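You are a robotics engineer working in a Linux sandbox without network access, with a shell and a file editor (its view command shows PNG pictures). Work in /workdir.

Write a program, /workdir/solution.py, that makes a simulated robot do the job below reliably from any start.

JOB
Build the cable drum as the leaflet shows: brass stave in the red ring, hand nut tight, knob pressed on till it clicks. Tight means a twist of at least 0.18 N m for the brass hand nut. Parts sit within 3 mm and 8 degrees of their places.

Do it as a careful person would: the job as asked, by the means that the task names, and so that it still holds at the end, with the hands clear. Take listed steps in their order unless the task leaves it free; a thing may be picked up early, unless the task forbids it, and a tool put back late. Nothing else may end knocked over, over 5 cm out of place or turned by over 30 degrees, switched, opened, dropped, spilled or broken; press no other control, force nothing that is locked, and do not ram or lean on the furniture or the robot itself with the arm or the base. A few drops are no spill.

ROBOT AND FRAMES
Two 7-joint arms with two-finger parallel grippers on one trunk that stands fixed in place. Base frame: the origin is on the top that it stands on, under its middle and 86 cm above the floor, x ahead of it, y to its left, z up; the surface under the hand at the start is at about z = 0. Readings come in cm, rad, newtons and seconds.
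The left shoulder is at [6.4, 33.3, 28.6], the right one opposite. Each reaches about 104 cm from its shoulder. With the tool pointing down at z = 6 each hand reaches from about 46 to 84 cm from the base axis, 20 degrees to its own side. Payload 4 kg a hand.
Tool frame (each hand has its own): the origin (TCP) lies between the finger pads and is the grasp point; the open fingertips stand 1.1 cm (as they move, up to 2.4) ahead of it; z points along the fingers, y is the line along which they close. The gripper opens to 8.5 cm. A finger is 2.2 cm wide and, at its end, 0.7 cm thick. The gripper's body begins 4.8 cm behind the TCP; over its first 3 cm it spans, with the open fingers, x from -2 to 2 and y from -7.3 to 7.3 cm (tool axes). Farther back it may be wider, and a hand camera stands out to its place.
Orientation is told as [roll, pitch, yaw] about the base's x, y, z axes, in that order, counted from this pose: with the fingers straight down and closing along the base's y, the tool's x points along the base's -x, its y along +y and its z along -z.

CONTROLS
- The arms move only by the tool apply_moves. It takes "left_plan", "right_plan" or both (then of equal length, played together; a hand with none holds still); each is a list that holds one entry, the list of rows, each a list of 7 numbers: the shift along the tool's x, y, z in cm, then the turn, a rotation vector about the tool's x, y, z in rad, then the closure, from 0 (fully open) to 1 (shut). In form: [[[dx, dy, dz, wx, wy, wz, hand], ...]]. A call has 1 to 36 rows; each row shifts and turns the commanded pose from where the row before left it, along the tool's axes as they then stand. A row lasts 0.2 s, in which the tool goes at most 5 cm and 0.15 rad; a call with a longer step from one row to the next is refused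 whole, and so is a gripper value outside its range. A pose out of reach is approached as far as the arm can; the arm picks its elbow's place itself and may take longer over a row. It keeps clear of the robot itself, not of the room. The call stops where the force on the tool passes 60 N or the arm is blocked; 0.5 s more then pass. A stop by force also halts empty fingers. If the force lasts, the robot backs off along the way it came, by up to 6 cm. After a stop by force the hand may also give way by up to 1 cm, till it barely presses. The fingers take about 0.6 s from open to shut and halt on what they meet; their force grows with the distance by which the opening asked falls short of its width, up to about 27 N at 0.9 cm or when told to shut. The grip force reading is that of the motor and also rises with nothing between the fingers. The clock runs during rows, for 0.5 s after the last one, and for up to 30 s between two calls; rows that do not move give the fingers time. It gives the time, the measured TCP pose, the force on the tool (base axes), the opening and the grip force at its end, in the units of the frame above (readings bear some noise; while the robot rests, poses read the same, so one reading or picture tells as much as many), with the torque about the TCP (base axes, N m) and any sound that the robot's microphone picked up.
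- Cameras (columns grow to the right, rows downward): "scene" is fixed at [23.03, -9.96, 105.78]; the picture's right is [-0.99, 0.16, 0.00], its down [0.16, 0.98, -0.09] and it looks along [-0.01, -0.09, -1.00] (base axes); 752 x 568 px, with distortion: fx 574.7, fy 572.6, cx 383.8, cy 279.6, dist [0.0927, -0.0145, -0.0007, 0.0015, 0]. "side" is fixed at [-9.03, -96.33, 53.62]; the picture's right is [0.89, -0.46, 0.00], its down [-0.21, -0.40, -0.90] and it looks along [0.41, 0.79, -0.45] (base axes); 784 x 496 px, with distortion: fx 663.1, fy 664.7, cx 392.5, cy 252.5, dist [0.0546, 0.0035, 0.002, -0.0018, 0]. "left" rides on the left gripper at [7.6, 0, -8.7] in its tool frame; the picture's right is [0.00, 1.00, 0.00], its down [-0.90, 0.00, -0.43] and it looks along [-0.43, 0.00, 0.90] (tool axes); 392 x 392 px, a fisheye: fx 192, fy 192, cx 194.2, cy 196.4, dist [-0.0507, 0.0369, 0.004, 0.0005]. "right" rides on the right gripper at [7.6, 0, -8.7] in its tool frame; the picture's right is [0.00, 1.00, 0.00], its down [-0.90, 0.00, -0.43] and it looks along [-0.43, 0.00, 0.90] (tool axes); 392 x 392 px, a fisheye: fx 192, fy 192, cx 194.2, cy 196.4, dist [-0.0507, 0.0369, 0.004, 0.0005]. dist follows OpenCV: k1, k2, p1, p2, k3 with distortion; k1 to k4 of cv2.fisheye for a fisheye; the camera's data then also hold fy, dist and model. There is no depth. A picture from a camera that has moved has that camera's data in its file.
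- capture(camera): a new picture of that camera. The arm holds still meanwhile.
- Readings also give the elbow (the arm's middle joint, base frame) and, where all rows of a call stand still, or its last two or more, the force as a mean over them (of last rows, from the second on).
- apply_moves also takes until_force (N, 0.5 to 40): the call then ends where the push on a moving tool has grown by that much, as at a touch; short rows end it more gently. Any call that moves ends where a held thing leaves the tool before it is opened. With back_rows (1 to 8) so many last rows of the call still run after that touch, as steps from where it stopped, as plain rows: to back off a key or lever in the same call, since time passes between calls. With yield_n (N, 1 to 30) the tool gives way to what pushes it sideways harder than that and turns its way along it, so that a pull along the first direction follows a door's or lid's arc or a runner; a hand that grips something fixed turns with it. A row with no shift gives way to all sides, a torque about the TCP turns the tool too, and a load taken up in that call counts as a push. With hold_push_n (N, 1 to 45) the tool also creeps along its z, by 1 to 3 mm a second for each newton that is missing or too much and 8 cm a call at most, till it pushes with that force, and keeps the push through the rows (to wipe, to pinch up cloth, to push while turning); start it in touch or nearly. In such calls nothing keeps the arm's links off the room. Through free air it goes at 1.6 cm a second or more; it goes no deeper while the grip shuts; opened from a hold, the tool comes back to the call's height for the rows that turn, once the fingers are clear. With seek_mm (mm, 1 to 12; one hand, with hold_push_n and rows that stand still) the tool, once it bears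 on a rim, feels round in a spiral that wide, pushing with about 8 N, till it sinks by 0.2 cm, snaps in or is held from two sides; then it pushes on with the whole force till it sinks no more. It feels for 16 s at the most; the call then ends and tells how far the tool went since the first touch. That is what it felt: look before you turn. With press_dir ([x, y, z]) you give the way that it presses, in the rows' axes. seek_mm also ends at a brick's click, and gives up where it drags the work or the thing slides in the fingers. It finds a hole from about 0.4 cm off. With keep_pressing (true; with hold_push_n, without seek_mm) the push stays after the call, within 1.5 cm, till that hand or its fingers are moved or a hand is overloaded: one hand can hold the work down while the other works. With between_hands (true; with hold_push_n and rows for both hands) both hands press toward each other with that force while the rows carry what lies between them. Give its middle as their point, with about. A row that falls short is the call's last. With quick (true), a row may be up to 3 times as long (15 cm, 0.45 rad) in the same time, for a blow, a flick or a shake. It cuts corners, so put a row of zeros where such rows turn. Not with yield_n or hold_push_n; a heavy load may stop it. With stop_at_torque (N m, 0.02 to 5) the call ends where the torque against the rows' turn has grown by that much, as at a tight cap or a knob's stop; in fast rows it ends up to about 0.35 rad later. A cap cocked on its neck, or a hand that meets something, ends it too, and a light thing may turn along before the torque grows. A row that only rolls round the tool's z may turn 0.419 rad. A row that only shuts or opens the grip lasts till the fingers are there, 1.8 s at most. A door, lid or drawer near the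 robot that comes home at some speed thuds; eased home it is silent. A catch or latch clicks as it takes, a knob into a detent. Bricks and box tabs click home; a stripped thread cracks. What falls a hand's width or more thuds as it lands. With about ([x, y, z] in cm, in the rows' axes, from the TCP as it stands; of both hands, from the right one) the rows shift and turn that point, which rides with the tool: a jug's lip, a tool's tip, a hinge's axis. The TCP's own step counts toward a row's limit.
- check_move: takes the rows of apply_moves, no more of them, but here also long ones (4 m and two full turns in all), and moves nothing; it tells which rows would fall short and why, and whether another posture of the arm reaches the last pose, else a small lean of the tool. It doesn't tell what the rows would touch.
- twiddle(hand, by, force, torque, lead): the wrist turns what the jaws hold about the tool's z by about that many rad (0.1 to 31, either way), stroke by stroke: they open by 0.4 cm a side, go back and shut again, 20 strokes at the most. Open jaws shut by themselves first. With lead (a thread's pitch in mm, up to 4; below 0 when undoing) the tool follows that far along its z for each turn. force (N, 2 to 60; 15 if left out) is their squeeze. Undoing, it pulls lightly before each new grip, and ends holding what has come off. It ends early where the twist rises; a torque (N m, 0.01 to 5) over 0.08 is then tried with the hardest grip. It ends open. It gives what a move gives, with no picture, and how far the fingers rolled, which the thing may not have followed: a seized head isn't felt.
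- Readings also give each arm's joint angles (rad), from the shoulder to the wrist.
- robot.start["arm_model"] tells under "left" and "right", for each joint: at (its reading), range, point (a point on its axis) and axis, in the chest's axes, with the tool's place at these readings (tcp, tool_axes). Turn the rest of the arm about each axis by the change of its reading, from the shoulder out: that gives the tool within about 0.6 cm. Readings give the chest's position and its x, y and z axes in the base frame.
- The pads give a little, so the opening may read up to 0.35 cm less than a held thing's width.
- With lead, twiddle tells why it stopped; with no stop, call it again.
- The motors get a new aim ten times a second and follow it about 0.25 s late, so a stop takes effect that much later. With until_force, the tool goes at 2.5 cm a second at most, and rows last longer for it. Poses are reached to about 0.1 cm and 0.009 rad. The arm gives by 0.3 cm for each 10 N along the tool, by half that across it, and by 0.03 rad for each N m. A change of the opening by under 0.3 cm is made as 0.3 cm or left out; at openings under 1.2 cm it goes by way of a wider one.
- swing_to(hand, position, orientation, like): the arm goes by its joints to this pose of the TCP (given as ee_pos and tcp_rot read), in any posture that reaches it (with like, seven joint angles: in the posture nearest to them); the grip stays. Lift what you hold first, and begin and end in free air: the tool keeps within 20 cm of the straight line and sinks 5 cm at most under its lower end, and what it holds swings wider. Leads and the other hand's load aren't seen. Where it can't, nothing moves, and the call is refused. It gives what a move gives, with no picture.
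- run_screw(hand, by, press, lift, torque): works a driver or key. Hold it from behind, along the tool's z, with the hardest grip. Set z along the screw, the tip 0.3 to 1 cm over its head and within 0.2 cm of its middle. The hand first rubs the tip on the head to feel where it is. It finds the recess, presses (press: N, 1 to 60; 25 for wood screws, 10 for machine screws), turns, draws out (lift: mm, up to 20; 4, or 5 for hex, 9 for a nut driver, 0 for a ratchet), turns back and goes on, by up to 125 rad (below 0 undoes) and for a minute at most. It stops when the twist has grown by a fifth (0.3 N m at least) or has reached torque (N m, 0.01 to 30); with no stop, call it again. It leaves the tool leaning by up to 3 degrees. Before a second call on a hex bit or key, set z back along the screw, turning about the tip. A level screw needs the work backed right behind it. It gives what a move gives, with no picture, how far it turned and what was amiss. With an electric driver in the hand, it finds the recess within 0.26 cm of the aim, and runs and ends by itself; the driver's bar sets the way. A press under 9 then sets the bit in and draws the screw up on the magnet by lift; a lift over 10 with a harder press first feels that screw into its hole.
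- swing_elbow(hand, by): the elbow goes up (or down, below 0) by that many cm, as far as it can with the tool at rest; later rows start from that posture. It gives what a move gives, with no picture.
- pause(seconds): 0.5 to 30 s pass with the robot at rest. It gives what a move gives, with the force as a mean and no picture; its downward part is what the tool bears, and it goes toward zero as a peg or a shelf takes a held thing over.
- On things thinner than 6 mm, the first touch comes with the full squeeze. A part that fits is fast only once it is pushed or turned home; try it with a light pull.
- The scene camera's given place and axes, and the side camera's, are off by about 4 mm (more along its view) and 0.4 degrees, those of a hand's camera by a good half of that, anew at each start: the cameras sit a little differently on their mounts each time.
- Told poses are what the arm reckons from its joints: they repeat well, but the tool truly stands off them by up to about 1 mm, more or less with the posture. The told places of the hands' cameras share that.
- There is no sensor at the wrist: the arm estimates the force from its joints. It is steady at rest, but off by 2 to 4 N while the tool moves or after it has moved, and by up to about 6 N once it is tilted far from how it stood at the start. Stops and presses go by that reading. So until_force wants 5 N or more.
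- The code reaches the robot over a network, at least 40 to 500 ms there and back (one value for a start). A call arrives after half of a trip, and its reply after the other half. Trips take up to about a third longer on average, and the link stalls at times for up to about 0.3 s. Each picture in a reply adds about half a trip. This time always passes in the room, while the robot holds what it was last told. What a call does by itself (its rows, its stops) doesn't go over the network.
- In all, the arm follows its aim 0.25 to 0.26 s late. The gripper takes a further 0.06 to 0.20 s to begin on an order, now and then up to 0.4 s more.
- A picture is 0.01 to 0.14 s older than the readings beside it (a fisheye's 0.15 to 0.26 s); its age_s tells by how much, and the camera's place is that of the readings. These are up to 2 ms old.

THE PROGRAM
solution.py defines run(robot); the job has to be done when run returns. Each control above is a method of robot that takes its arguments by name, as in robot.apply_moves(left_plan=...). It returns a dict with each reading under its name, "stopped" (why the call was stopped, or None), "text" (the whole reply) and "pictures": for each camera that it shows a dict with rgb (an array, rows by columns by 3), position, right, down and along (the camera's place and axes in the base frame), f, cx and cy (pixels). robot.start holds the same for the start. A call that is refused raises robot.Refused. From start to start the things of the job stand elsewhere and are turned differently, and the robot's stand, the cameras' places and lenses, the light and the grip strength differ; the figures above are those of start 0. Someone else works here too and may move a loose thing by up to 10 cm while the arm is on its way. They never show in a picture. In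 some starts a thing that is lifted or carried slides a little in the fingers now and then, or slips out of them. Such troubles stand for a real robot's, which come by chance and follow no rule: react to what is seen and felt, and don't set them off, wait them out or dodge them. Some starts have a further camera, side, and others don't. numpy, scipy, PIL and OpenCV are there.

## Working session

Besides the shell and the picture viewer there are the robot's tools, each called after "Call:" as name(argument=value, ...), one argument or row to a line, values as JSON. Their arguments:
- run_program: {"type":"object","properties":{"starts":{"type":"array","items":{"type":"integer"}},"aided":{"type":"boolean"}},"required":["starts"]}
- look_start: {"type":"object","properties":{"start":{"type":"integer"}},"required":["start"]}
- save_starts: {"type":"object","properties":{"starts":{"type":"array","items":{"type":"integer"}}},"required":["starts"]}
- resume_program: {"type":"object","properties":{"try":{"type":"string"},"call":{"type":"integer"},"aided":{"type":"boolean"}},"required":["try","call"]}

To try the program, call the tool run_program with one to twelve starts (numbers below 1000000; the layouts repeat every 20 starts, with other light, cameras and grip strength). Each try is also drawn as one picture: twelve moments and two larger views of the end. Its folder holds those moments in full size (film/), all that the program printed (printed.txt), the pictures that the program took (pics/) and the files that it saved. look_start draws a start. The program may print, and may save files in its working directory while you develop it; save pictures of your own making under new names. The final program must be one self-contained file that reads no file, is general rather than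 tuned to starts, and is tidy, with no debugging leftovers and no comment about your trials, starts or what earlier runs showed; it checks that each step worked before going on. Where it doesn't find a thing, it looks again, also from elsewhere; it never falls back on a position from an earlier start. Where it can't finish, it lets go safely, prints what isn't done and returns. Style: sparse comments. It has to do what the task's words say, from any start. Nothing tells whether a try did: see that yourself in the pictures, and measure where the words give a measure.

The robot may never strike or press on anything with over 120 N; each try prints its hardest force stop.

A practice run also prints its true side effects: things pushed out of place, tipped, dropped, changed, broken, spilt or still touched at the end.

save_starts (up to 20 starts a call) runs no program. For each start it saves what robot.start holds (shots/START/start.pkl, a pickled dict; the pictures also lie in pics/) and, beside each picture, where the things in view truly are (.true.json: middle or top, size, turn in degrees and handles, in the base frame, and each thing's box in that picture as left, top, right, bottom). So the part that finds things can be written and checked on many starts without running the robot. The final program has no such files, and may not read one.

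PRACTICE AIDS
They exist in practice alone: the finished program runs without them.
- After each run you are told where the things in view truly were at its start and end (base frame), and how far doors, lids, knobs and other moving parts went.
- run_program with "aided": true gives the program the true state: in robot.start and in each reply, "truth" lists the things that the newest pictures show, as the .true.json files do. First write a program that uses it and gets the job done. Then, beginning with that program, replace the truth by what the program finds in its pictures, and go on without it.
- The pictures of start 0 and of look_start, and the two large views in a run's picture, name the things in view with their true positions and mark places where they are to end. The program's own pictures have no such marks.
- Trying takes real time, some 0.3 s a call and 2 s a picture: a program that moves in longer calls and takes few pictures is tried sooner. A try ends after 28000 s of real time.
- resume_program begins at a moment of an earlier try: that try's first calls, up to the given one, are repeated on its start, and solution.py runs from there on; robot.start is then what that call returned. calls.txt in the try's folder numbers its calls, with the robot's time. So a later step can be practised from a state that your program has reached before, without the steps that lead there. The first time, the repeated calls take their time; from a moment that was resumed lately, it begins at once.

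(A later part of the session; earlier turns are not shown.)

View /workdir/w/m.png

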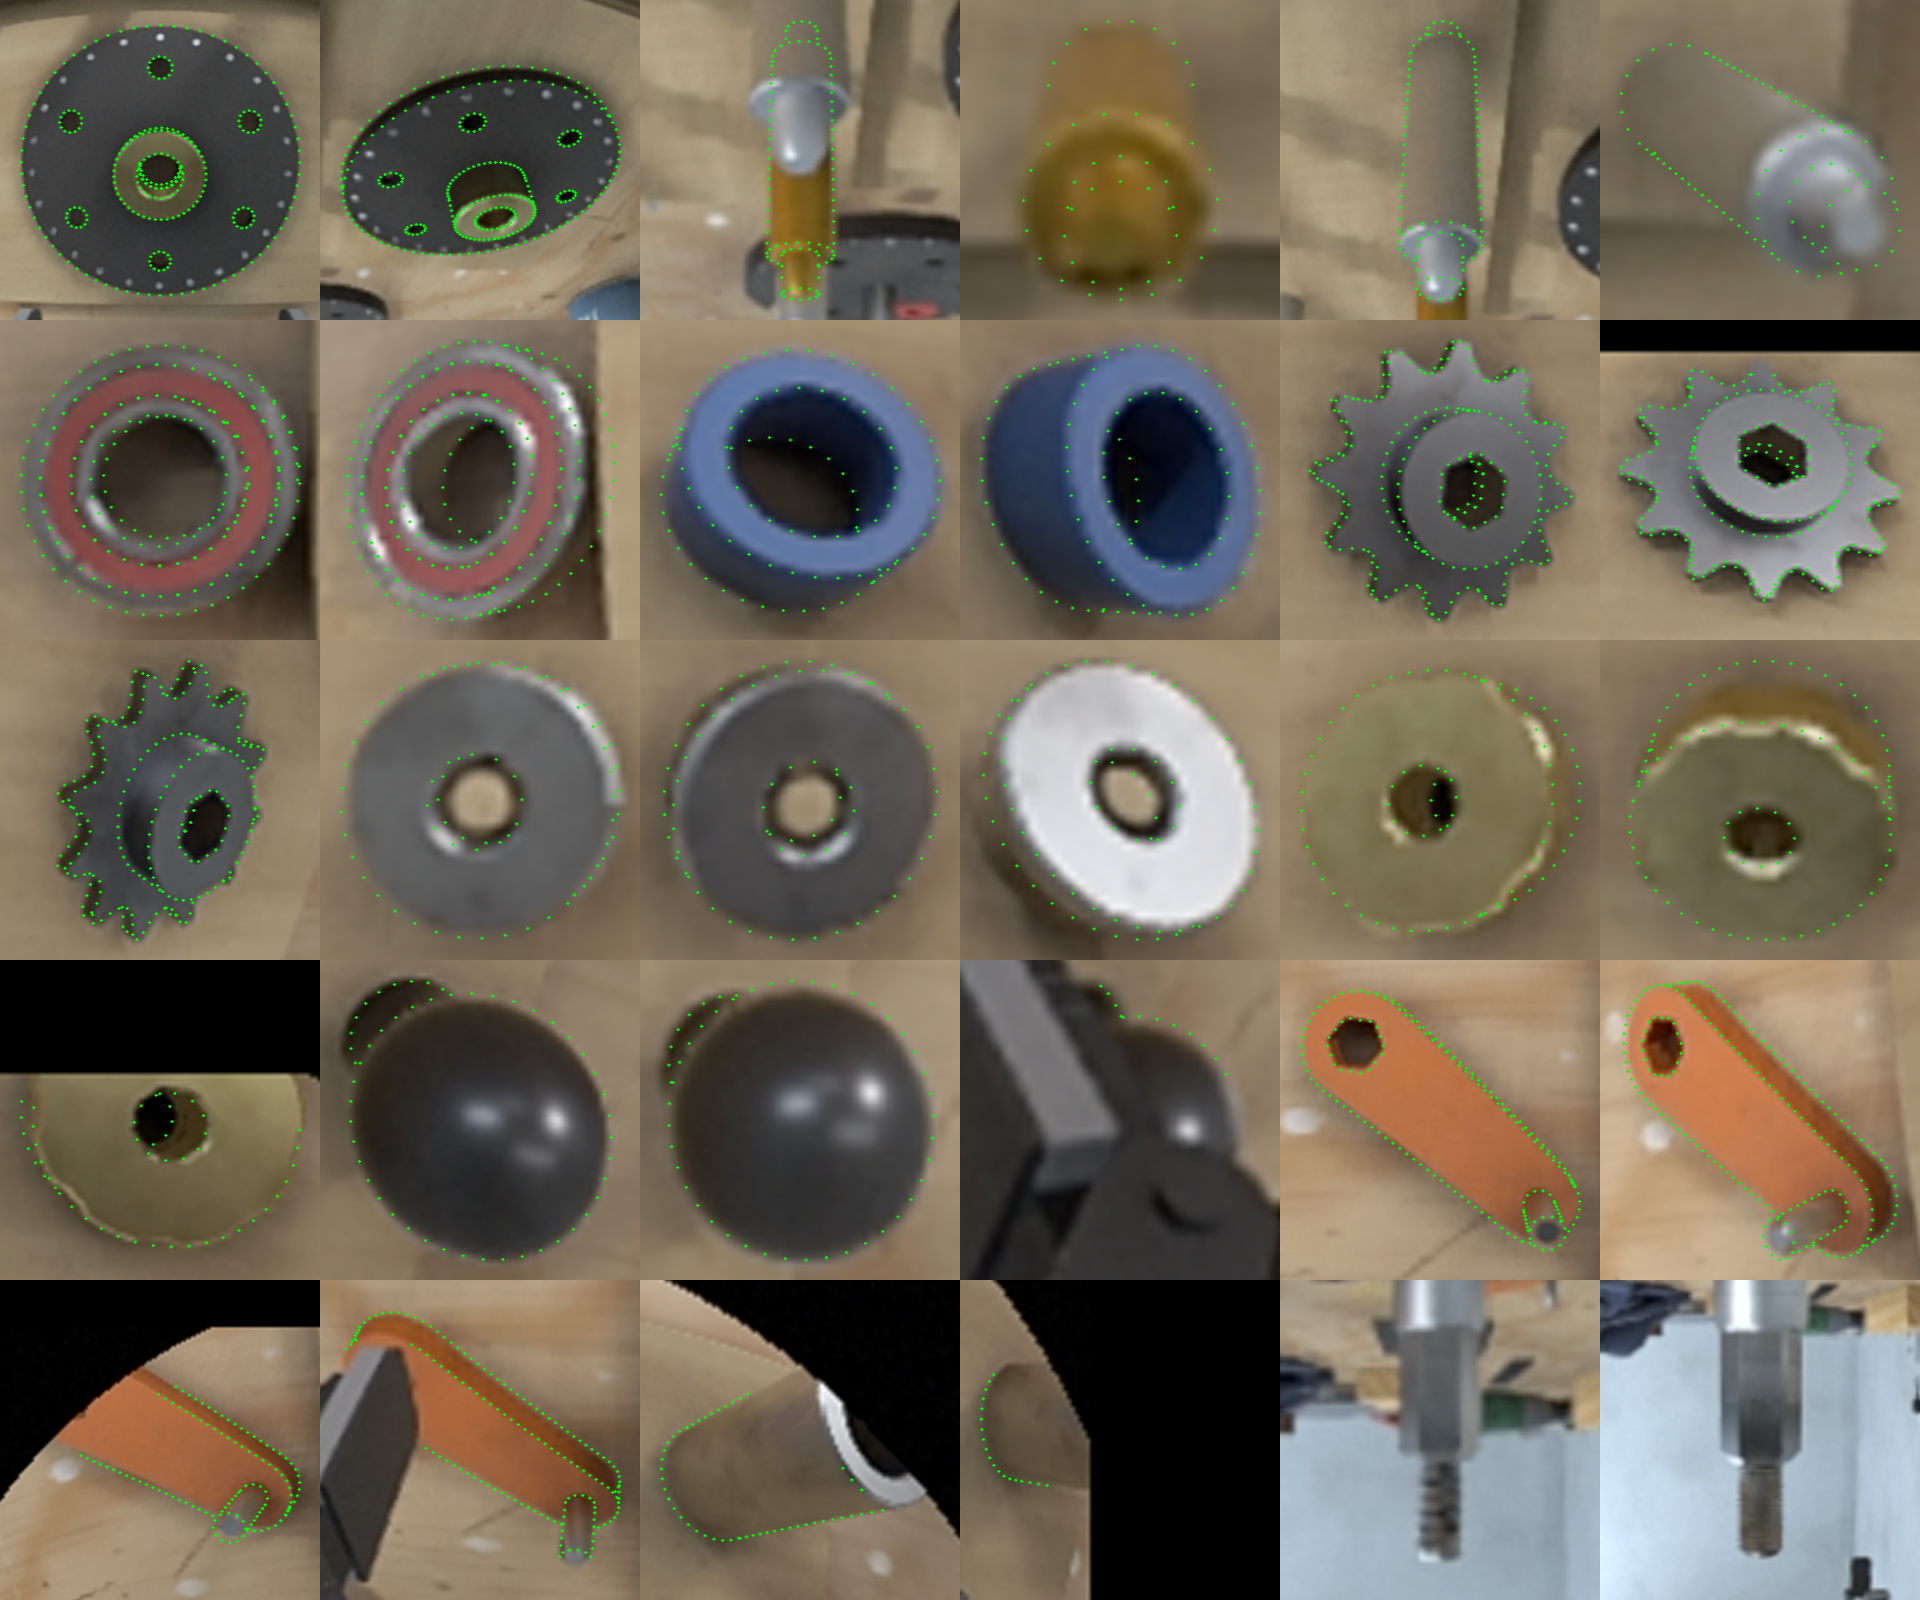

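```bash
cd /workdir && wc -l src/*.py w/*.py && cat src/10_geom.py src/20_parts.py
```

```text
   334 src/10_geom.py
    43 src/20_parts.py
   218 src/30_vision.py
    69 src/40_find.py
   201 src/50_arm.py
   140 src/60_hand.py
   100 src/70_bench.py
     6 w/build.py
    44 w/c1.py
    17 w/c2.py
    12 w/d1.py
    19 w/dbg.py
    45 w/e2.py
     7 w/e3.py
    15 w/g1.py
    26 w/k1.py
    26 w/k2.py
    23 w/k3.py
    11 w/list.py
    15 w/list2.py
    20 w/load.py
    25 w/mock.py
    20 w/mont.py
    22 w/o1.py
    11 w/r1.py
     9 w/r2.py
    20 w/r3.py
    18 w/rec.py
    37 w/room.py
  1105 w/sol.py
    17 w/t1.py
    11 w/t2.py
     9 w/t3.py
    21 w/t4.py
    23 w/v0.py
    10 w/v1.py
    41 w/xlib.py
  2790 total
"""Builds the cable drum of the leaflet. Lengths are in cm, angles in rad, poses 4x4 matrices."""
import itertools
from functools import cached_property, lru_cache

import cv2
import numpy as np
from scipy import ndimage
from scipy.sparse.csgraph import dijkstra
from scipy.spatial import cKDTree
from scipy.spatial.transform import Rotation

EX, EY, EZ = np.eye(3)
HANDS = ('left', 'right')


class Trouble(Exception):
    """A step did not work."""


# ---------------------------------------------------------------- geometry

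def unit(v):
    return v / (np.linalg.norm(v, axis=-1, keepdims=True) + 1e-12)


def turn(vector):
    return Rotation.from_rotvec(vector).as_matrix()


def turn_vector(rot):
    return Rotation.from_matrix(rot).as_rotvec()


def frame(pos=(0, 0, 0), rot=np.eye(3)):
    pose = np.eye(4)
    pose[:3, :3], pose[:3, 3] = rot, pos
    return pose


def spin(angle):
    return frame(rot=turn(EZ * angle))


def raised(pose, height):
    return frame(EZ * height) @ pose


def inverse(pose):
    return frame(-pose[:3, 3] @ pose[:3, :3], pose[:3, :3].T)


def carry(pose, points):
    return points @ pose[:3, :3].T + pose[:3, 3]


def local(pose, points):
    return (points - pose[:3, 3]) @ pose[:3, :3]


def heading(pose):
    return np.arctan2(pose[1, 0], pose[0, 0])


def tilt(pose):
    return np.arccos(np.clip(pose[2, 2], -1, 1))


def wrap(angle, period=2 * np.pi):
    return (angle + period / 2) % period - period / 2


def polar(radius, angle):
    return np.stack([radius * np.cos(angle), radius * np.sin(angle)], -1)


def around(count, first=0.0):
    return first + np.arange(count) * 2 * np.pi / count


def swing(a, b):
    """The shortest turn that takes direction a to direction b."""
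    axis = np.cross(a, b)
    if np.linalg.norm(axis) < 1e-9:
        axis = np.cross(a, EX if abs(a[0]) < 0.9 else EY)
    return turn(unit(axis) * np.arccos(np.clip(a @ b, -1, 1)))


def between(a, b, share):
    rot = a[:3, :3] @ turn(turn_vector(a[:3, :3].T @ b[:3, :3]) * share)
    return frame(a[:3, 3] + (b[:3, 3] - a[:3, 3]) * share, rot)


def apart(a, b):
    return np.linalg.norm(a[:3, 3] - b[:3, 3]), np.linalg.norm(turn_vector(a[:3, :3].T @ b[:3, :3]))


# ---------------------------------------------------------------- shapes

class Outline:
    """A circle (given its radius) or a star-shaped polygon (given its corners, anticlockwise)."""

    def __init__(self, shape):
        self.round = np.isscalar(shape)
        if self.round:
            self.reach = shape
            angles = around(int(np.clip(shape * 28, 12, 72)))
            self.points, self.normals = polar(shape, angles), polar(1.0, angles)
            return
        corners = np.asarray(shape, float)
        sides = np.roll(corners, -1, 0) - corners
        lengths = np.linalg.norm(sides, axis=1)
        ends = np.cumsum(lengths)

        def walk(count):
            way = (np.arange(count) + 0.5) * ends[-1] / count
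            i = np.searchsorted(ends, way)
            return corners[i] + sides[i] * (1 - (ends[i] - way) / lengths[i])[:, None], unit(sides[i])

        self.points, along = walk(6 * int(np.clip(ends[-1] / 1.3, 3, 16)))
        self.normals = along[:, ::-1] * (1, -1)
        bearings = np.arctan2(corners[:, 1], corners[:, 0])
        facing = ((around(720, -np.pi)[:, None] - bearings) % (2 * np.pi)).argmin(1)
        outward = unit(sides[:, ::-1] * (1, -1))
        self.lines = np.column_stack([outward, (outward * corners).sum(1)])[facing]
        self.reach = np.linalg.norm(corners, axis=1).max()

    def depth(self, xy):
        x, y = xy[..., 0], xy[..., 1]
        inside = self.reach - np.hypot(x, y)
        if self.round:
            return inside
        line = self.lines[np.rint(np.arctan2(y, x) * 360 / np.pi + 360).astype(int) % 720]
        return np.minimum(line[..., 2] - line[..., 0] * x - line[..., 1] * y, inside)

    def grazed(self, eye):
        """Points at which a line of sight from eye touches the outline."""
        if self.round:
            distance = np.hypot(*eye)
            if distance <= self.reach:
                return np.zeros((0, 2))
            side = np.arccos(self.reach / distance)
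            return polar(self.reach, np.arctan2(eye[1], eye[0]) + np.array([side, -side]))
        facing = ((eye - self.points) * self.normals).sum(1) > 0
        change = np.flatnonzero(facing != np.roll(facing, -1))
        return (self.points[change] + np.roll(self.points, -1, 0)[change]) / 2


def with_z(xy, z):
    return np.column_stack([xy, np.broadcast_to(z, len(xy))])


def rim(outline, z, at=(0, 0)):
    return with_z(outline.points + at, z), with_z(outline.normals[:, ::-1] * (-1, 1), 0)


class Tube:
    """An upright prism with an optional bore."""

    def __init__(self, outer, z0, z1, stuff, bore=None, at=(0, 0), face=None):
        self.outer, self.bore = Outline(outer), None if bore is None else Outline(bore)
        self.z0, self.z1, self.at = z0, z1, np.array(at, float)
        self.rims = [rim(o, z, self.at) for o in (self.outer, self.bore) if o for z in (z0, z1)]
        self.stuff, self.face = stuff, face or stuff

    def silhouette(self, eye):
        heights = np.arange(self.z0 + 0.25, self.z1 - 0.2, 0.25)
        feet = self.outer.grazed(eye[:2] - self.at) + self.at
        points = with_z(np.repeat(feet, len(heights), 0), np.tile(heights, len(feet)))
        return points, np.broadcast_to(EZ, points.shape)

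    def hides(self, points, ways):
        rise = np.where(np.abs(ways[:, 2]) < 1e-6, 1e-6, ways[:, 2])
        a, b = (self.z0 + 0.01 - points[:, 2]) / rise, (self.z1 - 0.01 - points[:, 2]) / rise
        near, far = np.maximum(np.minimum(a, b), 0.0), np.minimum(np.maximum(a, b), 1.0)
        start, step = points[:, :2] - self.at, ways[:, :2]
        closest = -(start * step).sum(1) / ((step * step).sum(1) + 1e-9)
        span = self.outer.reach / (np.linalg.norm(step, axis=1) + 1e-9)
        offsets = np.array([0.0] if self.outer.round else [-1, -0.6, -0.3, 0, 0.3, 0.6, 1])
        shares = np.clip(closest[:, None] + span[:, None] * offsets, near[:, None], far[:, None])
        hit = (self.outer.depth(start[:, None] + step[:, None] * shares[..., None]) > 0.03).any(1)
        if self.bore:
            hit &= np.minimum(self.bore.depth(start + step * near[:, None]),
                              self.bore.depth(start + step * far[:, None])) < -0.03
        return hit & (near < far)

    def skin(self, pitch):
        line = np.arange(-self.outer.reach, self.outer.reach, pitch) + pitch / 2
        grid = np.stack(np.meshgrid(line, line), -1).reshape(-1, 2)
        keep = self.outer.depth(grid) > 0.08
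        if self.bore:
            keep &= self.bore.depth(grid) < -0.08
        cap = grid[keep] + self.at
        yield with_z(cap, self.z1), np.tile(EZ, (len(cap), 1)), self.face
        yield with_z(cap, self.z0), np.tile(-EZ, (len(cap), 1)), self.face
        for z in np.arange(self.z0 + 0.15, self.z1 - 0.05, pitch):
            yield with_z(self.outer.points + self.at, z), with_z(self.outer.normals, 0), self.stuff

    def hull(self):
        return np.vstack([with_z(self.outer.points + self.at, z) for z in (self.z0, self.z1)])

    def distance(self, points):
        side = -self.outer.depth(points[..., :2] - self.at)
        end = np.maximum(self.z0 - points[..., 2], points[..., 2] - self.z1)
        return np.hypot(np.maximum(side, 0), np.maximum(end, 0)) + np.minimum(np.maximum(side, end), 0)


def directions(count):
    z = 1 - (2 * np.arange(count) + 1) / count
    return with_z(polar(np.sqrt(1 - z * z), np.arange(count) * 2.39996), z)


class Ball:
    rims = []

    def __init__(self, radius, z, stuff):
        self.radius, self.centre, self.stuff = radius, EZ * z, stuff

    def silhouette(self, eye):
        sine = self.radius / np.linalg.norm(eye - self.centre)
        rot = swing(EZ, unit(eye - self.centre))
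        ring = polar(1.0, around(40))
        points = with_z(ring * np.sqrt(1 - sine ** 2), sine) * self.radius
        return points @ rot.T + self.centre, with_z(ring[:, ::-1] * (-1, 1), 0) @ rot.T

    def hides(self, points, ways):
        start = points - self.centre
        share = np.clip(-(start * ways).sum(1) / (ways * ways).sum(1), 0, 1)
        return np.linalg.norm(start + ways * share[:, None], axis=1) < self.radius - 0.03

    def skin(self, pitch):
        normals = directions(int(12 * (self.radius / pitch) ** 2))
        yield normals * self.radius + self.centre, normals, self.stuff

    def hull(self):
        return directions(120) * self.radius + self.centre

    def distance(self, points):
        return np.linalg.norm(points - self.centre, axis=-1) - self.radius


class Body:
    """Solids and printed outlines (shape, z, centre). A part's z axis is the one that ends up vertical."""

    def __init__(self, name, solids, marks=()):
        self.name, self.solids = name, solids
        rims = [r for s in solids for r in s.rims] + [rim(Outline(r), z, at) for r, z, at in marks]
        self.rims = np.vstack([r[0] for r in rims]), np.vstack([r[1] for r in rims])
        self.hull = np.vstack([s.hull() for s in solids])
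        self.middle = (self.hull.min(0) + self.hull.max(0)) / 2
        self.height = self.hull[:, 2].max()
        self.reach = np.linalg.norm(self.hull - self.middle, axis=1).max()

    @cached_property
    def skin(self):
        """Points of the outer surface, their normals and what they are made of."""
        pieces = [piece for s in self.solids for piece in s.skin(max(0.25, self.reach / 14))]
        points, normals = np.vstack([p[0] for p in pieces]), np.vstack([p[1] for p in pieces])
        stuffs = np.concatenate([np.full(len(p[0]), p[2]) for p in pieces])
        outer = self.distance(points + normals * 0.05) > 0
        return points[outer], normals[outer], stuffs[outer]

    def hides(self, points, eye):
        ways = eye - points
        return np.any([s.hides(points, ways) for s in self.solids], 0)

    def edges(self, eye):
        """Points and tangents of the edges that show from eye."""
        lines = [self.rims] + [s.silhouette(eye) for s in self.solids]
        points, tangents = np.vstack([l[0] for l in lines]), np.vstack([l[1] for l in lines])
        seen = ~self.hides(points, eye)
        return points[seen], tangents[seen]

    def faces(self, eye):
        """The skin that shows from eye, with how squarely it faces it."""
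        points, normals, stuffs = self.skin
        facing = (unit(eye - points) * normals).sum(1)
        front = np.flatnonzero(facing > 0.2)
        front = front[~self.hides(points[front], eye)]
        return points[front], facing[front], stuffs[front]

    def distance(self, points):
        return np.min([s.distance(points) for s in self.solids], 0)


class Thing:
    """A body where it stands. The arms keep margin farther away from it than from other things."""

    def __init__(self, body, pose, margin=0.0):
        self.body, self.pose, self.margin = body, pose, margin

    @property
    def middle(self):
        return carry(self.pose, self.body.middle)

    def distance(self, points):
        return self.body.distance(local(self.pose, points))

    def hides(self, points, eye):
        ways = unit(points - eye)
        near = np.linalg.norm(np.cross(ways, self.middle - eye), axis=1) < self.body.reach
        if near.any():
            near[near] = self.body.hides(local(self.pose, points[near]), local(self.pose, eye))
        return near


def clearance(things, centres, radii, limit=3.0):
    """The least gap between each set of balls and the bench or the things, up to limit."""
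    points, radii = centres.reshape(-1, 3), np.broadcast_to(radii, centres.shape[:-1]).ravel()
    gaps = np.minimum(points[:, 2] - radii, limit)
    if len(points):
        low, high = points.min(0) - radii.max() - limit, points.max(0) + radii.max() + limit
        squares = (points * points).sum(1)
    for thing in things if len(points) else ():
        middle, reach = thing.middle, thing.body.reach + thing.margin
        if (middle > low - reach).all() and (middle < high + reach).all():
            near = np.flatnonzero(squares - 2 * points @ middle + middle @ middle < (reach + radii + limit) ** 2)
            gaps[near] = np.minimum(gaps[near], thing.distance(points[near]) - radii[near] - thing.margin)
    return gaps.reshape(centres.shape[:-1]).min(-1)


def hexagon(across_flats):
    return polar(across_flats / np.sqrt(3), around(6, np.pi / 6))


def box(x0, x1, y0, y1, z0, z1, stuff=0):
    w, d = abs(x1 - x0) / 2, abs(y1 - y0) / 2
    return Tube([(w, d), (-w, d), (-w, -d), (w, -d)], z0, z1, stuff, at=((x0 + x1) / 2, (y0 + y1) / 2))


def rod(start, end, radius, margin=0.0):
    body = Body('rod', [Tube(radius, 0, np.linalg.norm(np.subtract(end, start)), 0)])
    return Thing(body, frame(start, swing(EZ, unit(np.subtract(end, start)))), margin)


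# ---------------------------------------------------------------- the parts

WOOD, BLACK, GREY, MIRROR, BRASS, AMBER, ORANGE, RED, BLUE, PAPER = range(10)
LOOKS = np.array([  # tones of each stuff and their spread
    [(0.0, 0.17, 0.25), (0.5, 0.06, 0.09)], [(-0.95, 0.0, 0.0), (0.4, 0.12, 0.12)],
    [(-0.2, -0.02, -0.02), (0.45, 0.06, 0.08)], [(0.0, 0.0, 0.0), (0.7, 0.09, 0.13)],
    [(-0.3, 0.1, 0.55), (0.5, 0.06, 0.16)], [(-0.6, 0.33, 1.2), (0.5, 0.15, 0.45)],
    [(-0.3, 0.62, 0.55), (0.4, 0.15, 0.25)], [(-0.4, 0.85, 0.05), (0.5, 0.3, 0.15)],
    [(-0.6, -0.3, -0.4), (0.5, 0.2, 0.2)], [(0.4, 0.0, 0.0), (0.3, 0.05, 0.06)]], np.float32)
HOLES = polar(4.2, around(6, -np.pi / 2))
CRANK_THROW = 6.0

BASE = Body('drum shaft', [
    Tube(6.5, 0, 1.2, BLACK), Tube(0.8, 1.2, 10.8, MIRROR),
    Tube(hexagon(1.2), 10.8, 12.95, MIRROR), Tube(0.39, 13.0, 14.65, MIRROR)],
    [(0.43, 1.2, at) for at in HOLES] + [(1.27, 1.2, HOLES[0])])
SLEEVE = Body('sleeve', [Tube(1.3, 0, 5.0, MIRROR, 0.85)])
SILVER_STAVE, BRASS_STAVE = (
    Body(name, [Tube(0.7, 0.9, 5.9, stuff), Tube(0.38, 0.05, 0.9, stuff), Tube(0.38, 5.9, 6.75, stuff)])
    for name, stuff in (('silver stave', MIRROR), ('brass stave', AMBER)))
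FLANGE = Body('top flange', [Tube(6.0, 0, 0.7, BLACK, 0.85), Tube(1.7, 0.7, 2.2, BRASS, 0.85)],
              [(0.47, 0.7, at) for at in HOLES])
BEARING = Body('bearing', [Tube(1.75, 0, 1.0, MIRROR, 1.5), Tube(1.5, 0, 1.0, RED, 1.1),
                           Tube(1.1, 0, 1.0, MIRROR, 0.85)])
COLLAR = Body('collar', [Tube(1.3, 0, 1.4, BLUE, 0.85)])
TEETH = polar(np.tile([2.75, 2.75, 2.25, 2.13, 2.25], 12),
              (around(12)[:, None] + np.radians([-2, 2, 8, 15, 22])).ravel())
SPROCKET = Body('sprocket', [Tube(TEETH, 0, 0.35, GREY, hexagon(1.27)), Tube(1.45, 0.35, 1.3, GREY, hexagon(1.27))])
LEVER = np.vstack([polar(1.05, np.linspace(-1.52, 1.52, 9)) + (CRANK_THROW / 2, 0),
                   polar(1.35, np.linspace(1.52, 4.763, 11)) - (CRANK_THROW / 2, 0)])
CRANK = Body('crank arm', [Tube(LEVER, 0, 1.0, ORANGE, at=(CRANK_THROW / 2, 0)),
                           Tube(0.4, 1.0, 2.9, MIRROR, at=(CRANK_THROW, 0))], [(hexagon(1.27), 1.0, (0, 0))])
WASHER = Body('washer', [Tube(1.3, 0, 0.4, GREY, 0.45)])
NUT = Body('hand nut', [Tube(1.56, 0, 1.6, BRASS, 0.42)])
KNOB = Body('knob', [Ball(1.5, 2.1, BLACK), Tube(0.8, 0, 0.9, BLACK, 0.4)])

# The leaflet's frame: the middle of its foot, x toward the wall. The sheet leans back along its own x.
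SHEET, SHEET_LEAN = Body('leaflet', [box(0, 29.7, -21, 21, -0.2, 0, PAPER)]), frame(rot=turn(-1.09 * EY))
KEEP_OUT = [Body(name, [box(*span)]) for name, span in (
    ('wall', (18, 40, -90, 90, 0, 120)), ('drawers', (3.5, 20, -12, 43, 34, 80)),
    ('shelf', (-11, 20, -12, 90, 76, 90)), ('tins and cups', (1.5, 20, 21, 80, 0, 19)))]
```

```bash
cd /workdir && cat src/30_vision.py src/40_find.py
```

```text
# ---------------------------------------------------------------- pictures

TOOL_DOWN = np.diag([-1.0, 1.0, -1.0])
MIX = np.array([[0.58, 0.58, 0.58], [1.4, -1.4, 0], [0.7, 0.7, -1.4]], np.float32)


def camera_pose(picture):
    u, _, v = np.linalg.svd(np.column_stack([picture['right'], picture['down'], picture['along']]))
    return frame(picture['position'], u @ v)


def sample(image, uv):
    flat = np.asarray(uv, np.float32).reshape(-1, 2)
    padded = np.zeros((len(flat) // 256 + 1, 256, 2), np.float32)
    padded.reshape(-1, 2)[:len(flat)] = flat
    values = cv2.remap(image, padded, None, cv2.INTER_LINEAR, borderMode=cv2.BORDER_REPLICATE)
    return values.reshape((-1,) + image.shape[2:])[:len(flat)].reshape(uv.shape[:-1] + image.shape[2:])


def likeness(tones, stuff):
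    """From 0 to 1, how much these tones look like the stuff."""
    return np.exp(-0.5 * (((tones - LOOKS[stuff, 0]) / LOOKS[stuff, 1]) ** 2).sum(-1))


class Mount:
    """Where a camera sits on what carries it."""

    def __init__(self, pose):
        self.pose = pose


class Shot:
    """A picture and where it was taken from. Groups of balls that stand in its way are blanked out."""

    def __init__(self, picture, mount, carrier=np.eye(4), blockers=()):
        self.mount, self.carrier = mount, carrier
        self.rgb = np.asarray(picture['rgb'], np.uint8)
        self.focal = np.array([picture['f'], picture.get('fy', picture['f'])])
        self.centre = np.array([picture['cx'], picture['cy']])
        self.fisheye = picture.get('model') == 'fisheye'
        self.dist = np.r_[picture.get('dist', []), np.zeros(5)]
        self.clear = np.zeros(self.rgb.shape[:2], np.uint8)
        self.clear[4:-4, 4:-4] = 1
        if self.fisheye:
            rows, columns = np.indices(self.clear.shape)
            self.clear[np.hypot(columns - self.centre[0], rows - self.centre[1]) > 1.06 * self.focal[0]] = 0
        for balls in blockers:
            points = (balls[:, None, :3] + (balls[:, None, 3:] + 0.08) * directions(24)).reshape(-1, 3)
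            points = points[local(self.pose, points)[:, 2] > 0.5]
            if len(points) > 2:
                cv2.fillConvexPoly(self.clear, cv2.convexHull(np.rint(self.project(points)).astype(np.int32)), 0)

    @cached_property
    def tones(self):
        """Log brightness, red over green and green over blue, balanced on the wood of the bench."""
        red, green, blue = np.moveaxis(np.log(cv2.GaussianBlur(self.rgb.astype(np.float32), (0, 0), 0.7) + 4), 2, 0)
        tones = np.dstack([(red + green + blue) / 3, red - green, green - blue])
        wood = tones[((tones > (3.8, 0.08, 0.14)) & (tones < (5.5, 0.6, 0.8))).all(2) & (self.clear > 0)]
        return tones + np.float32(LOOKS[WOOD][0] - (np.median(wood, 0) if len(wood) > 500 else (4.8, 0.2, 0.3)))

    @cached_property
    def mixed(self):
        return self.rgb.astype(np.float32) @ MIX.T

    @cached_property
    def grain(self):
        """The doubled direction of the edge at each pixel, as a vector that is shorter for faint edges."""
        smooth = cv2.GaussianBlur(self.mixed, (0, 0), 0.7)
        dx, dy = (cv2.Sobel(smooth, cv2.CV_32F, *order, scale=0.125) for order in ((1, 0), (0, 1)))
        xx, xy, yy = (dx * dx).sum(2), (dx * dy).sum(2), (dy * dy).sum(2)
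        return np.dstack([xx - yy, 2 * xy]) * (self.clear / (xx + yy + 40))[..., None].astype(np.float32)

    @property
    def pose(self):
        return self.carrier @ self.mount.pose

    @property
    def eye(self):
        return self.pose[:3, 3]

    def project(self, points):
        x, y, z = np.moveaxis(local(self.pose, points), -1, 0)
        k = self.dist
        if self.fisheye:
            r = np.hypot(x, y) + 1e-9
            t = np.minimum(np.arctan2(r, z), 1.4)
            t2 = t * t
            scale = t * (1 + t2 * (k[0] + t2 * (k[1] + t2 * (k[2] + t2 * k[3])))) / r
            u, v = x * scale, y * scale
        else:
            z = np.maximum(z, 0.7 * np.hypot(x, y) + 1e-6)
            x, y = x / z, y / z
            r2 = x * x + y * y
            scale = 1 + r2 * (k[0] + r2 * (k[1] + r2 * k[4]))
            u = x * scale + 2 * k[2] * x * y + k[3] * (r2 + 2 * x * x)
            v = y * scale + k[2] * (r2 + 2 * y * y) + 2 * k[3] * x * y
        return np.stack([u, v], -1) * self.focal + self.centre

    def slopes(self, points):
        """Pixels of the points and how they move per cm along each axis."""
        uv = self.project(points[:, None] + np.vstack([np.zeros(3), np.eye(3) * 0.01]))
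        return uv[:, 0], (uv[:, 1:] - uv[:, :1]) * 100

    def shows(self, points, others=()):
        ok = sample(self.clear, self.project(points)) > 0
        for thing in others:
            ok &= ~thing.hides(points, self.eye)
        return ok

    def tones_at(self, points):
        return sample(self.tones, self.project(points))

    def outline(self, body, pose, others=()):
        """Visible edge points of a body: their places, pixels, image normals and slopes."""
        points, tangents = body.edges(local(pose, self.eye))
        points, tangents = carry(pose, points), tangents @ pose[:3, :3].T
        uv, slopes = self.slopes(points)
        along = np.einsum('ni,nij->nj', tangents, slopes)
        ok = self.shows(points, others) & (np.linalg.norm(along, axis=1) > 0.3 * np.abs(slopes).max((1, 2)))
        return points[ok], uv[ok], unit(along[ok, ::-1] * (1, -1)), slopes[ok]

    def find_edges(self, uv, normals, reach):
        """How far along each normal the picture has an edge, and how strong that is."""
        steps = np.arange(-reach - 1.5, reach + 1.6, 0.5)
        line = uv[:, None] + normals[:, None] * steps[:, None]
        aside = normals[:, None, ::-1] * (0.8, -0.8)
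        profile = sum(sample(self.mixed, line + k * aside) for k in (-1, 0, 1)) / 3
        change = np.linalg.norm(profile[:, 3:] - profile[:, :-3], axis=2) / 1.5
        steps = steps[2:-2] + 0.25
        steps = np.r_[steps[0] - 0.5, steps][1:change.shape[1] - 1]
        before, here, after = change[:, :-2], change[:, 1:-1], change[:, 2:]
        merit = np.sqrt(here) * np.exp(-0.7 * (steps / reach) ** 2) * ((here >= before) & (here > after))
        rows, best = np.arange(len(uv)), merit.argmax(1)
        a, b, c = before[rows, best], here[rows, best], after[rows, best]
        offset = steps[best] + 0.25 * np.clip((a - c) / np.minimum(a - 2 * b + c, -1e-6), -1, 1)
        return offset, b * (merit[rows, best] > 0)


class Fit(Thing):
    """support: the share of its count edge points that the pictures bear out. spread: how loose the pose is."""

    def __init__(self, body, pose, support, count, spread):
        super().__init__(body, pose)
        self.support, self.count, self.spread = support, count, spread


FREE = np.array([3, 3, 3, 1, 1, 1])
FLAT = np.array([3, 3, 0.01, 1e-4, 1e-4, 1])


def fit(body, pose, shots, slack=FREE, reaches=(3, 2, 1.5, 1.5), others=(), axes=np.eye(3), mount=None):
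    """Moves a body till its edges lie on those of the shots.

    slack is how far it is expected to shift along and turn about the axes. A mount is corrected along with it.
    """
    slack = np.r_[slack, [0.3] * 3 + [0.01] * 3 if mount else []]
    gone, support, count, spread = np.zeros(len(slack)), 0.0, 0, slack
    for reach in reaches:
        pivot = carry(pose, body.middle)
        rows, offsets, strengths = [], [], []
        for shot in shots:
            points, uv, normals, slopes = shot.outline(body, pose, others)
            if len(points) < 4:
                continue
            offset, strength = shot.find_edges(uv, normals, reach)
            pull = np.einsum('nij,nj->ni', slopes, normals)
            row = [pull @ axes, np.cross(points - pivot, pull) @ axes]
            if mount:
                rot = shot.pose[:3, :3] * (shot.mount is mount)
                row += [-pull @ rot, -np.cross(points - shot.eye, pull) @ rot]
            rows.append(np.hstack(row))
            offsets.append(offset)
            strengths.append(strength)
        if not rows:
            break
        rows, offsets, strengths = np.vstack(rows), np.concatenate(offsets), np.concatenate(strengths)
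        trust = np.clip((strengths - 2.5) / 9, 0, 1)
        step = np.zeros(len(slack))
        for width in np.geomspace(reach, max(0.3, reach / 5), 5):
            weights = trust / (1 + ((offsets - rows @ step) / width) ** 2) ** 2
            normal = rows.T @ (rows * weights[:, None]) + np.diag(slack ** -2.0)
            step = np.linalg.solve(normal, rows.T @ (weights * offsets) - gone / slack ** 2)
        gone += step
        pose = frame(pivot + axes @ step[:3], turn(axes @ step[3:6])) @ frame(-pivot) @ pose
        if mount:
            mount.pose = mount.pose @ frame(step[6:9], turn(step[9:]))
        support = np.mean(trust * np.exp(-((offsets - rows @ step) / 0.7) ** 2))
        count, spread = len(offsets), np.sqrt(np.diag(np.linalg.inv(normal)))
    return Fit(body, pose, support, count, spread)


def slide(body, pose, shots, shifts, others=()):
    """The best of the shifts (n, 3) for a body to lie along the edges of the shots, and how well it then does."""
    total, count = np.zeros(len(shifts)), 30
    for shot in shots:
        _, uv, normals, slopes = (values[::1 + len(body.rims[0]) // 250] for values in shot.outline(body, pose, others))
        doubled = np.column_stack([normals[:, 0] ** 2 - normals[:, 1] ** 2, 2 * normals[:, 0] * normals[:, 1]])
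        total += np.einsum('nsk,nk->s', sample(shot.grain, uv[:, None] + shifts @ slopes), doubled)
        count += len(uv)
    return frame(shifts[total.argmax()]) @ pose, total.max() / count


def window(across, pitch, heights=(0,)):
    line = np.arange(-round(across / pitch), round(across / pitch) + 1) * pitch
    return np.array(list(itertools.product(line, line, heights)))


def colouring(thing, shots, others=()):
    """From 0 to 1, how well the colours in the shots suit the thing."""
    total, count = 0.0, 1e-6
    for shot in shots:
        points, facing, stuffs = thing.body.faces(local(thing.pose, shot.eye))
        points = carry(thing.pose, points)
        facing = facing * shot.shows(points, others)
        total, count = total + facing @ likeness(shot.tones_at(points), stuffs), count + facing.sum()
    return total / count


# ---------------------------------------------------------------- finding things

def seen_as(shots, points, stuff, others=()):
    """How much each point looks like the stuff, on average over the shots that show it, and how many do."""
    flat = points.reshape(-1, 3)
    total, count = np.zeros((2, len(flat)))
    for shot in shots:
        shown = shot.shows(flat, others)
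        total += shown * likeness(shot.tones_at(flat), stuff)
        count += shown
    return (total / (count + 0.3)).reshape(points.shape[:-1]), count.reshape(points.shape[:-1])


def spots(shots, stuff, area, heights, radius, count, others=()):
    """The places in the area (two corners) that look most like a patch of the stuff with this radius."""
    pitch = max(0.3, radius / 8)
    grid = np.stack(np.meshgrid(*(np.arange(a, b, pitch) for a, b in zip(*area)), heights, indexing='ij'), -1)
    like, size = seen_as(shots, grid, stuff, others)[0], radius / pitch
    score = ndimage.gaussian_filter(like, (0.55 * size, 0.55 * size, 0))
    score -= 0.7 * ndimage.gaussian_filter(like, (1.3 * size, 1.3 * size, 0))
    width = 2 * int(size) + 1
    peaks = score == ndimage.maximum_filter(score, (width, width, 2 * len(heights)))
    order = np.argsort(-score[peaks])[:count]
    return grid[peaks][order], score[peaks][order]


def find_base(shots):
    """The black disc that has a red ring on its circle of holes."""
    angles, best = around(72), (0.02, None)
    for centre, score in zip(*spots(shots, BLACK, ((0, -65), (85, 65)), [1.2], 6.5, 8)):
        red = seen_as(shots, centre + with_z(polar(4.2, angles), 0)[:, None] + with_z(polar(0.8, around(8)), 0), RED)[0]
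        red = ndimage.gaussian_filter1d(red.mean(1), 1.5, mode='wrap')
        if score * np.ptp(red) > best[0]:
            best = score * np.ptp(red), frame(centre * (1, 1, 0)) @ spin(angles[red.argmax()] + np.pi / 2)
    if best[1] is None:
        return None
    pose = max((slide(BASE, best[1] @ spin(a), shots, window(2.2, 0.2)) for a in np.linspace(-0.4, 0.4, 11)),
               key=lambda guess: guess[1])[0]
    return fit(BASE, pose, shots, FLAT, (4, 3, 2, 2))


def find_leaflet(shots, near):
    """The frame of the leaflet that faces the point near."""
    def lattice(xs, ys):
        return with_z(np.array(list(itertools.product(xs, ys))), 0)

    paper = carry(SHEET_LEAN, lattice((0.8, 4, 9, 15), np.linspace(-19.5, 19.5, 9)))
    wood = np.vstack([lattice((-1, -3), np.linspace(-19.5, 19.5, 9)), lattice((1, 4), (-24, -22, 22, 24))])

    def best_of(poses):
        turned = np.swapaxes(poses[:, :3, :3], 1, 2)
        score = 0
        for points, sign in ((paper, 1), (wood, -1)):
            points = points @ turned + poses[:, None, :3, 3]
            score = score + sign * (seen_as(shots, points, PAPER)[0] - seen_as(shots, points, WOOD)[0]).mean(1)
        return poses[score.argmax()], score.max()

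    def refined(pose):
        for step in (1.2, 0.4):
            pose, score = best_of(np.array([pose @ frame((x * step, y * step * 1.5, 0)) @ spin(a * step * 0.03)
                                            for x, y, a in itertools.product(range(-3, 4), repeat=3)]))
        return pose, score

    shifts = np.array([frame((x, y, 0)) for x in np.arange(9, 40, 1.5) for y in np.arange(-40, 41, 4.0)])
    guesses = sorted((best_of(frame(near * (1, 1, 0)) @ spin(a) @ shifts) for a in around(45)), key=lambda g: -g[1])
    pose, score = max((refined(guess) for guess, _ in guesses[:5]), key=lambda g: g[1])
    return pose if score > 0.5 else None
```

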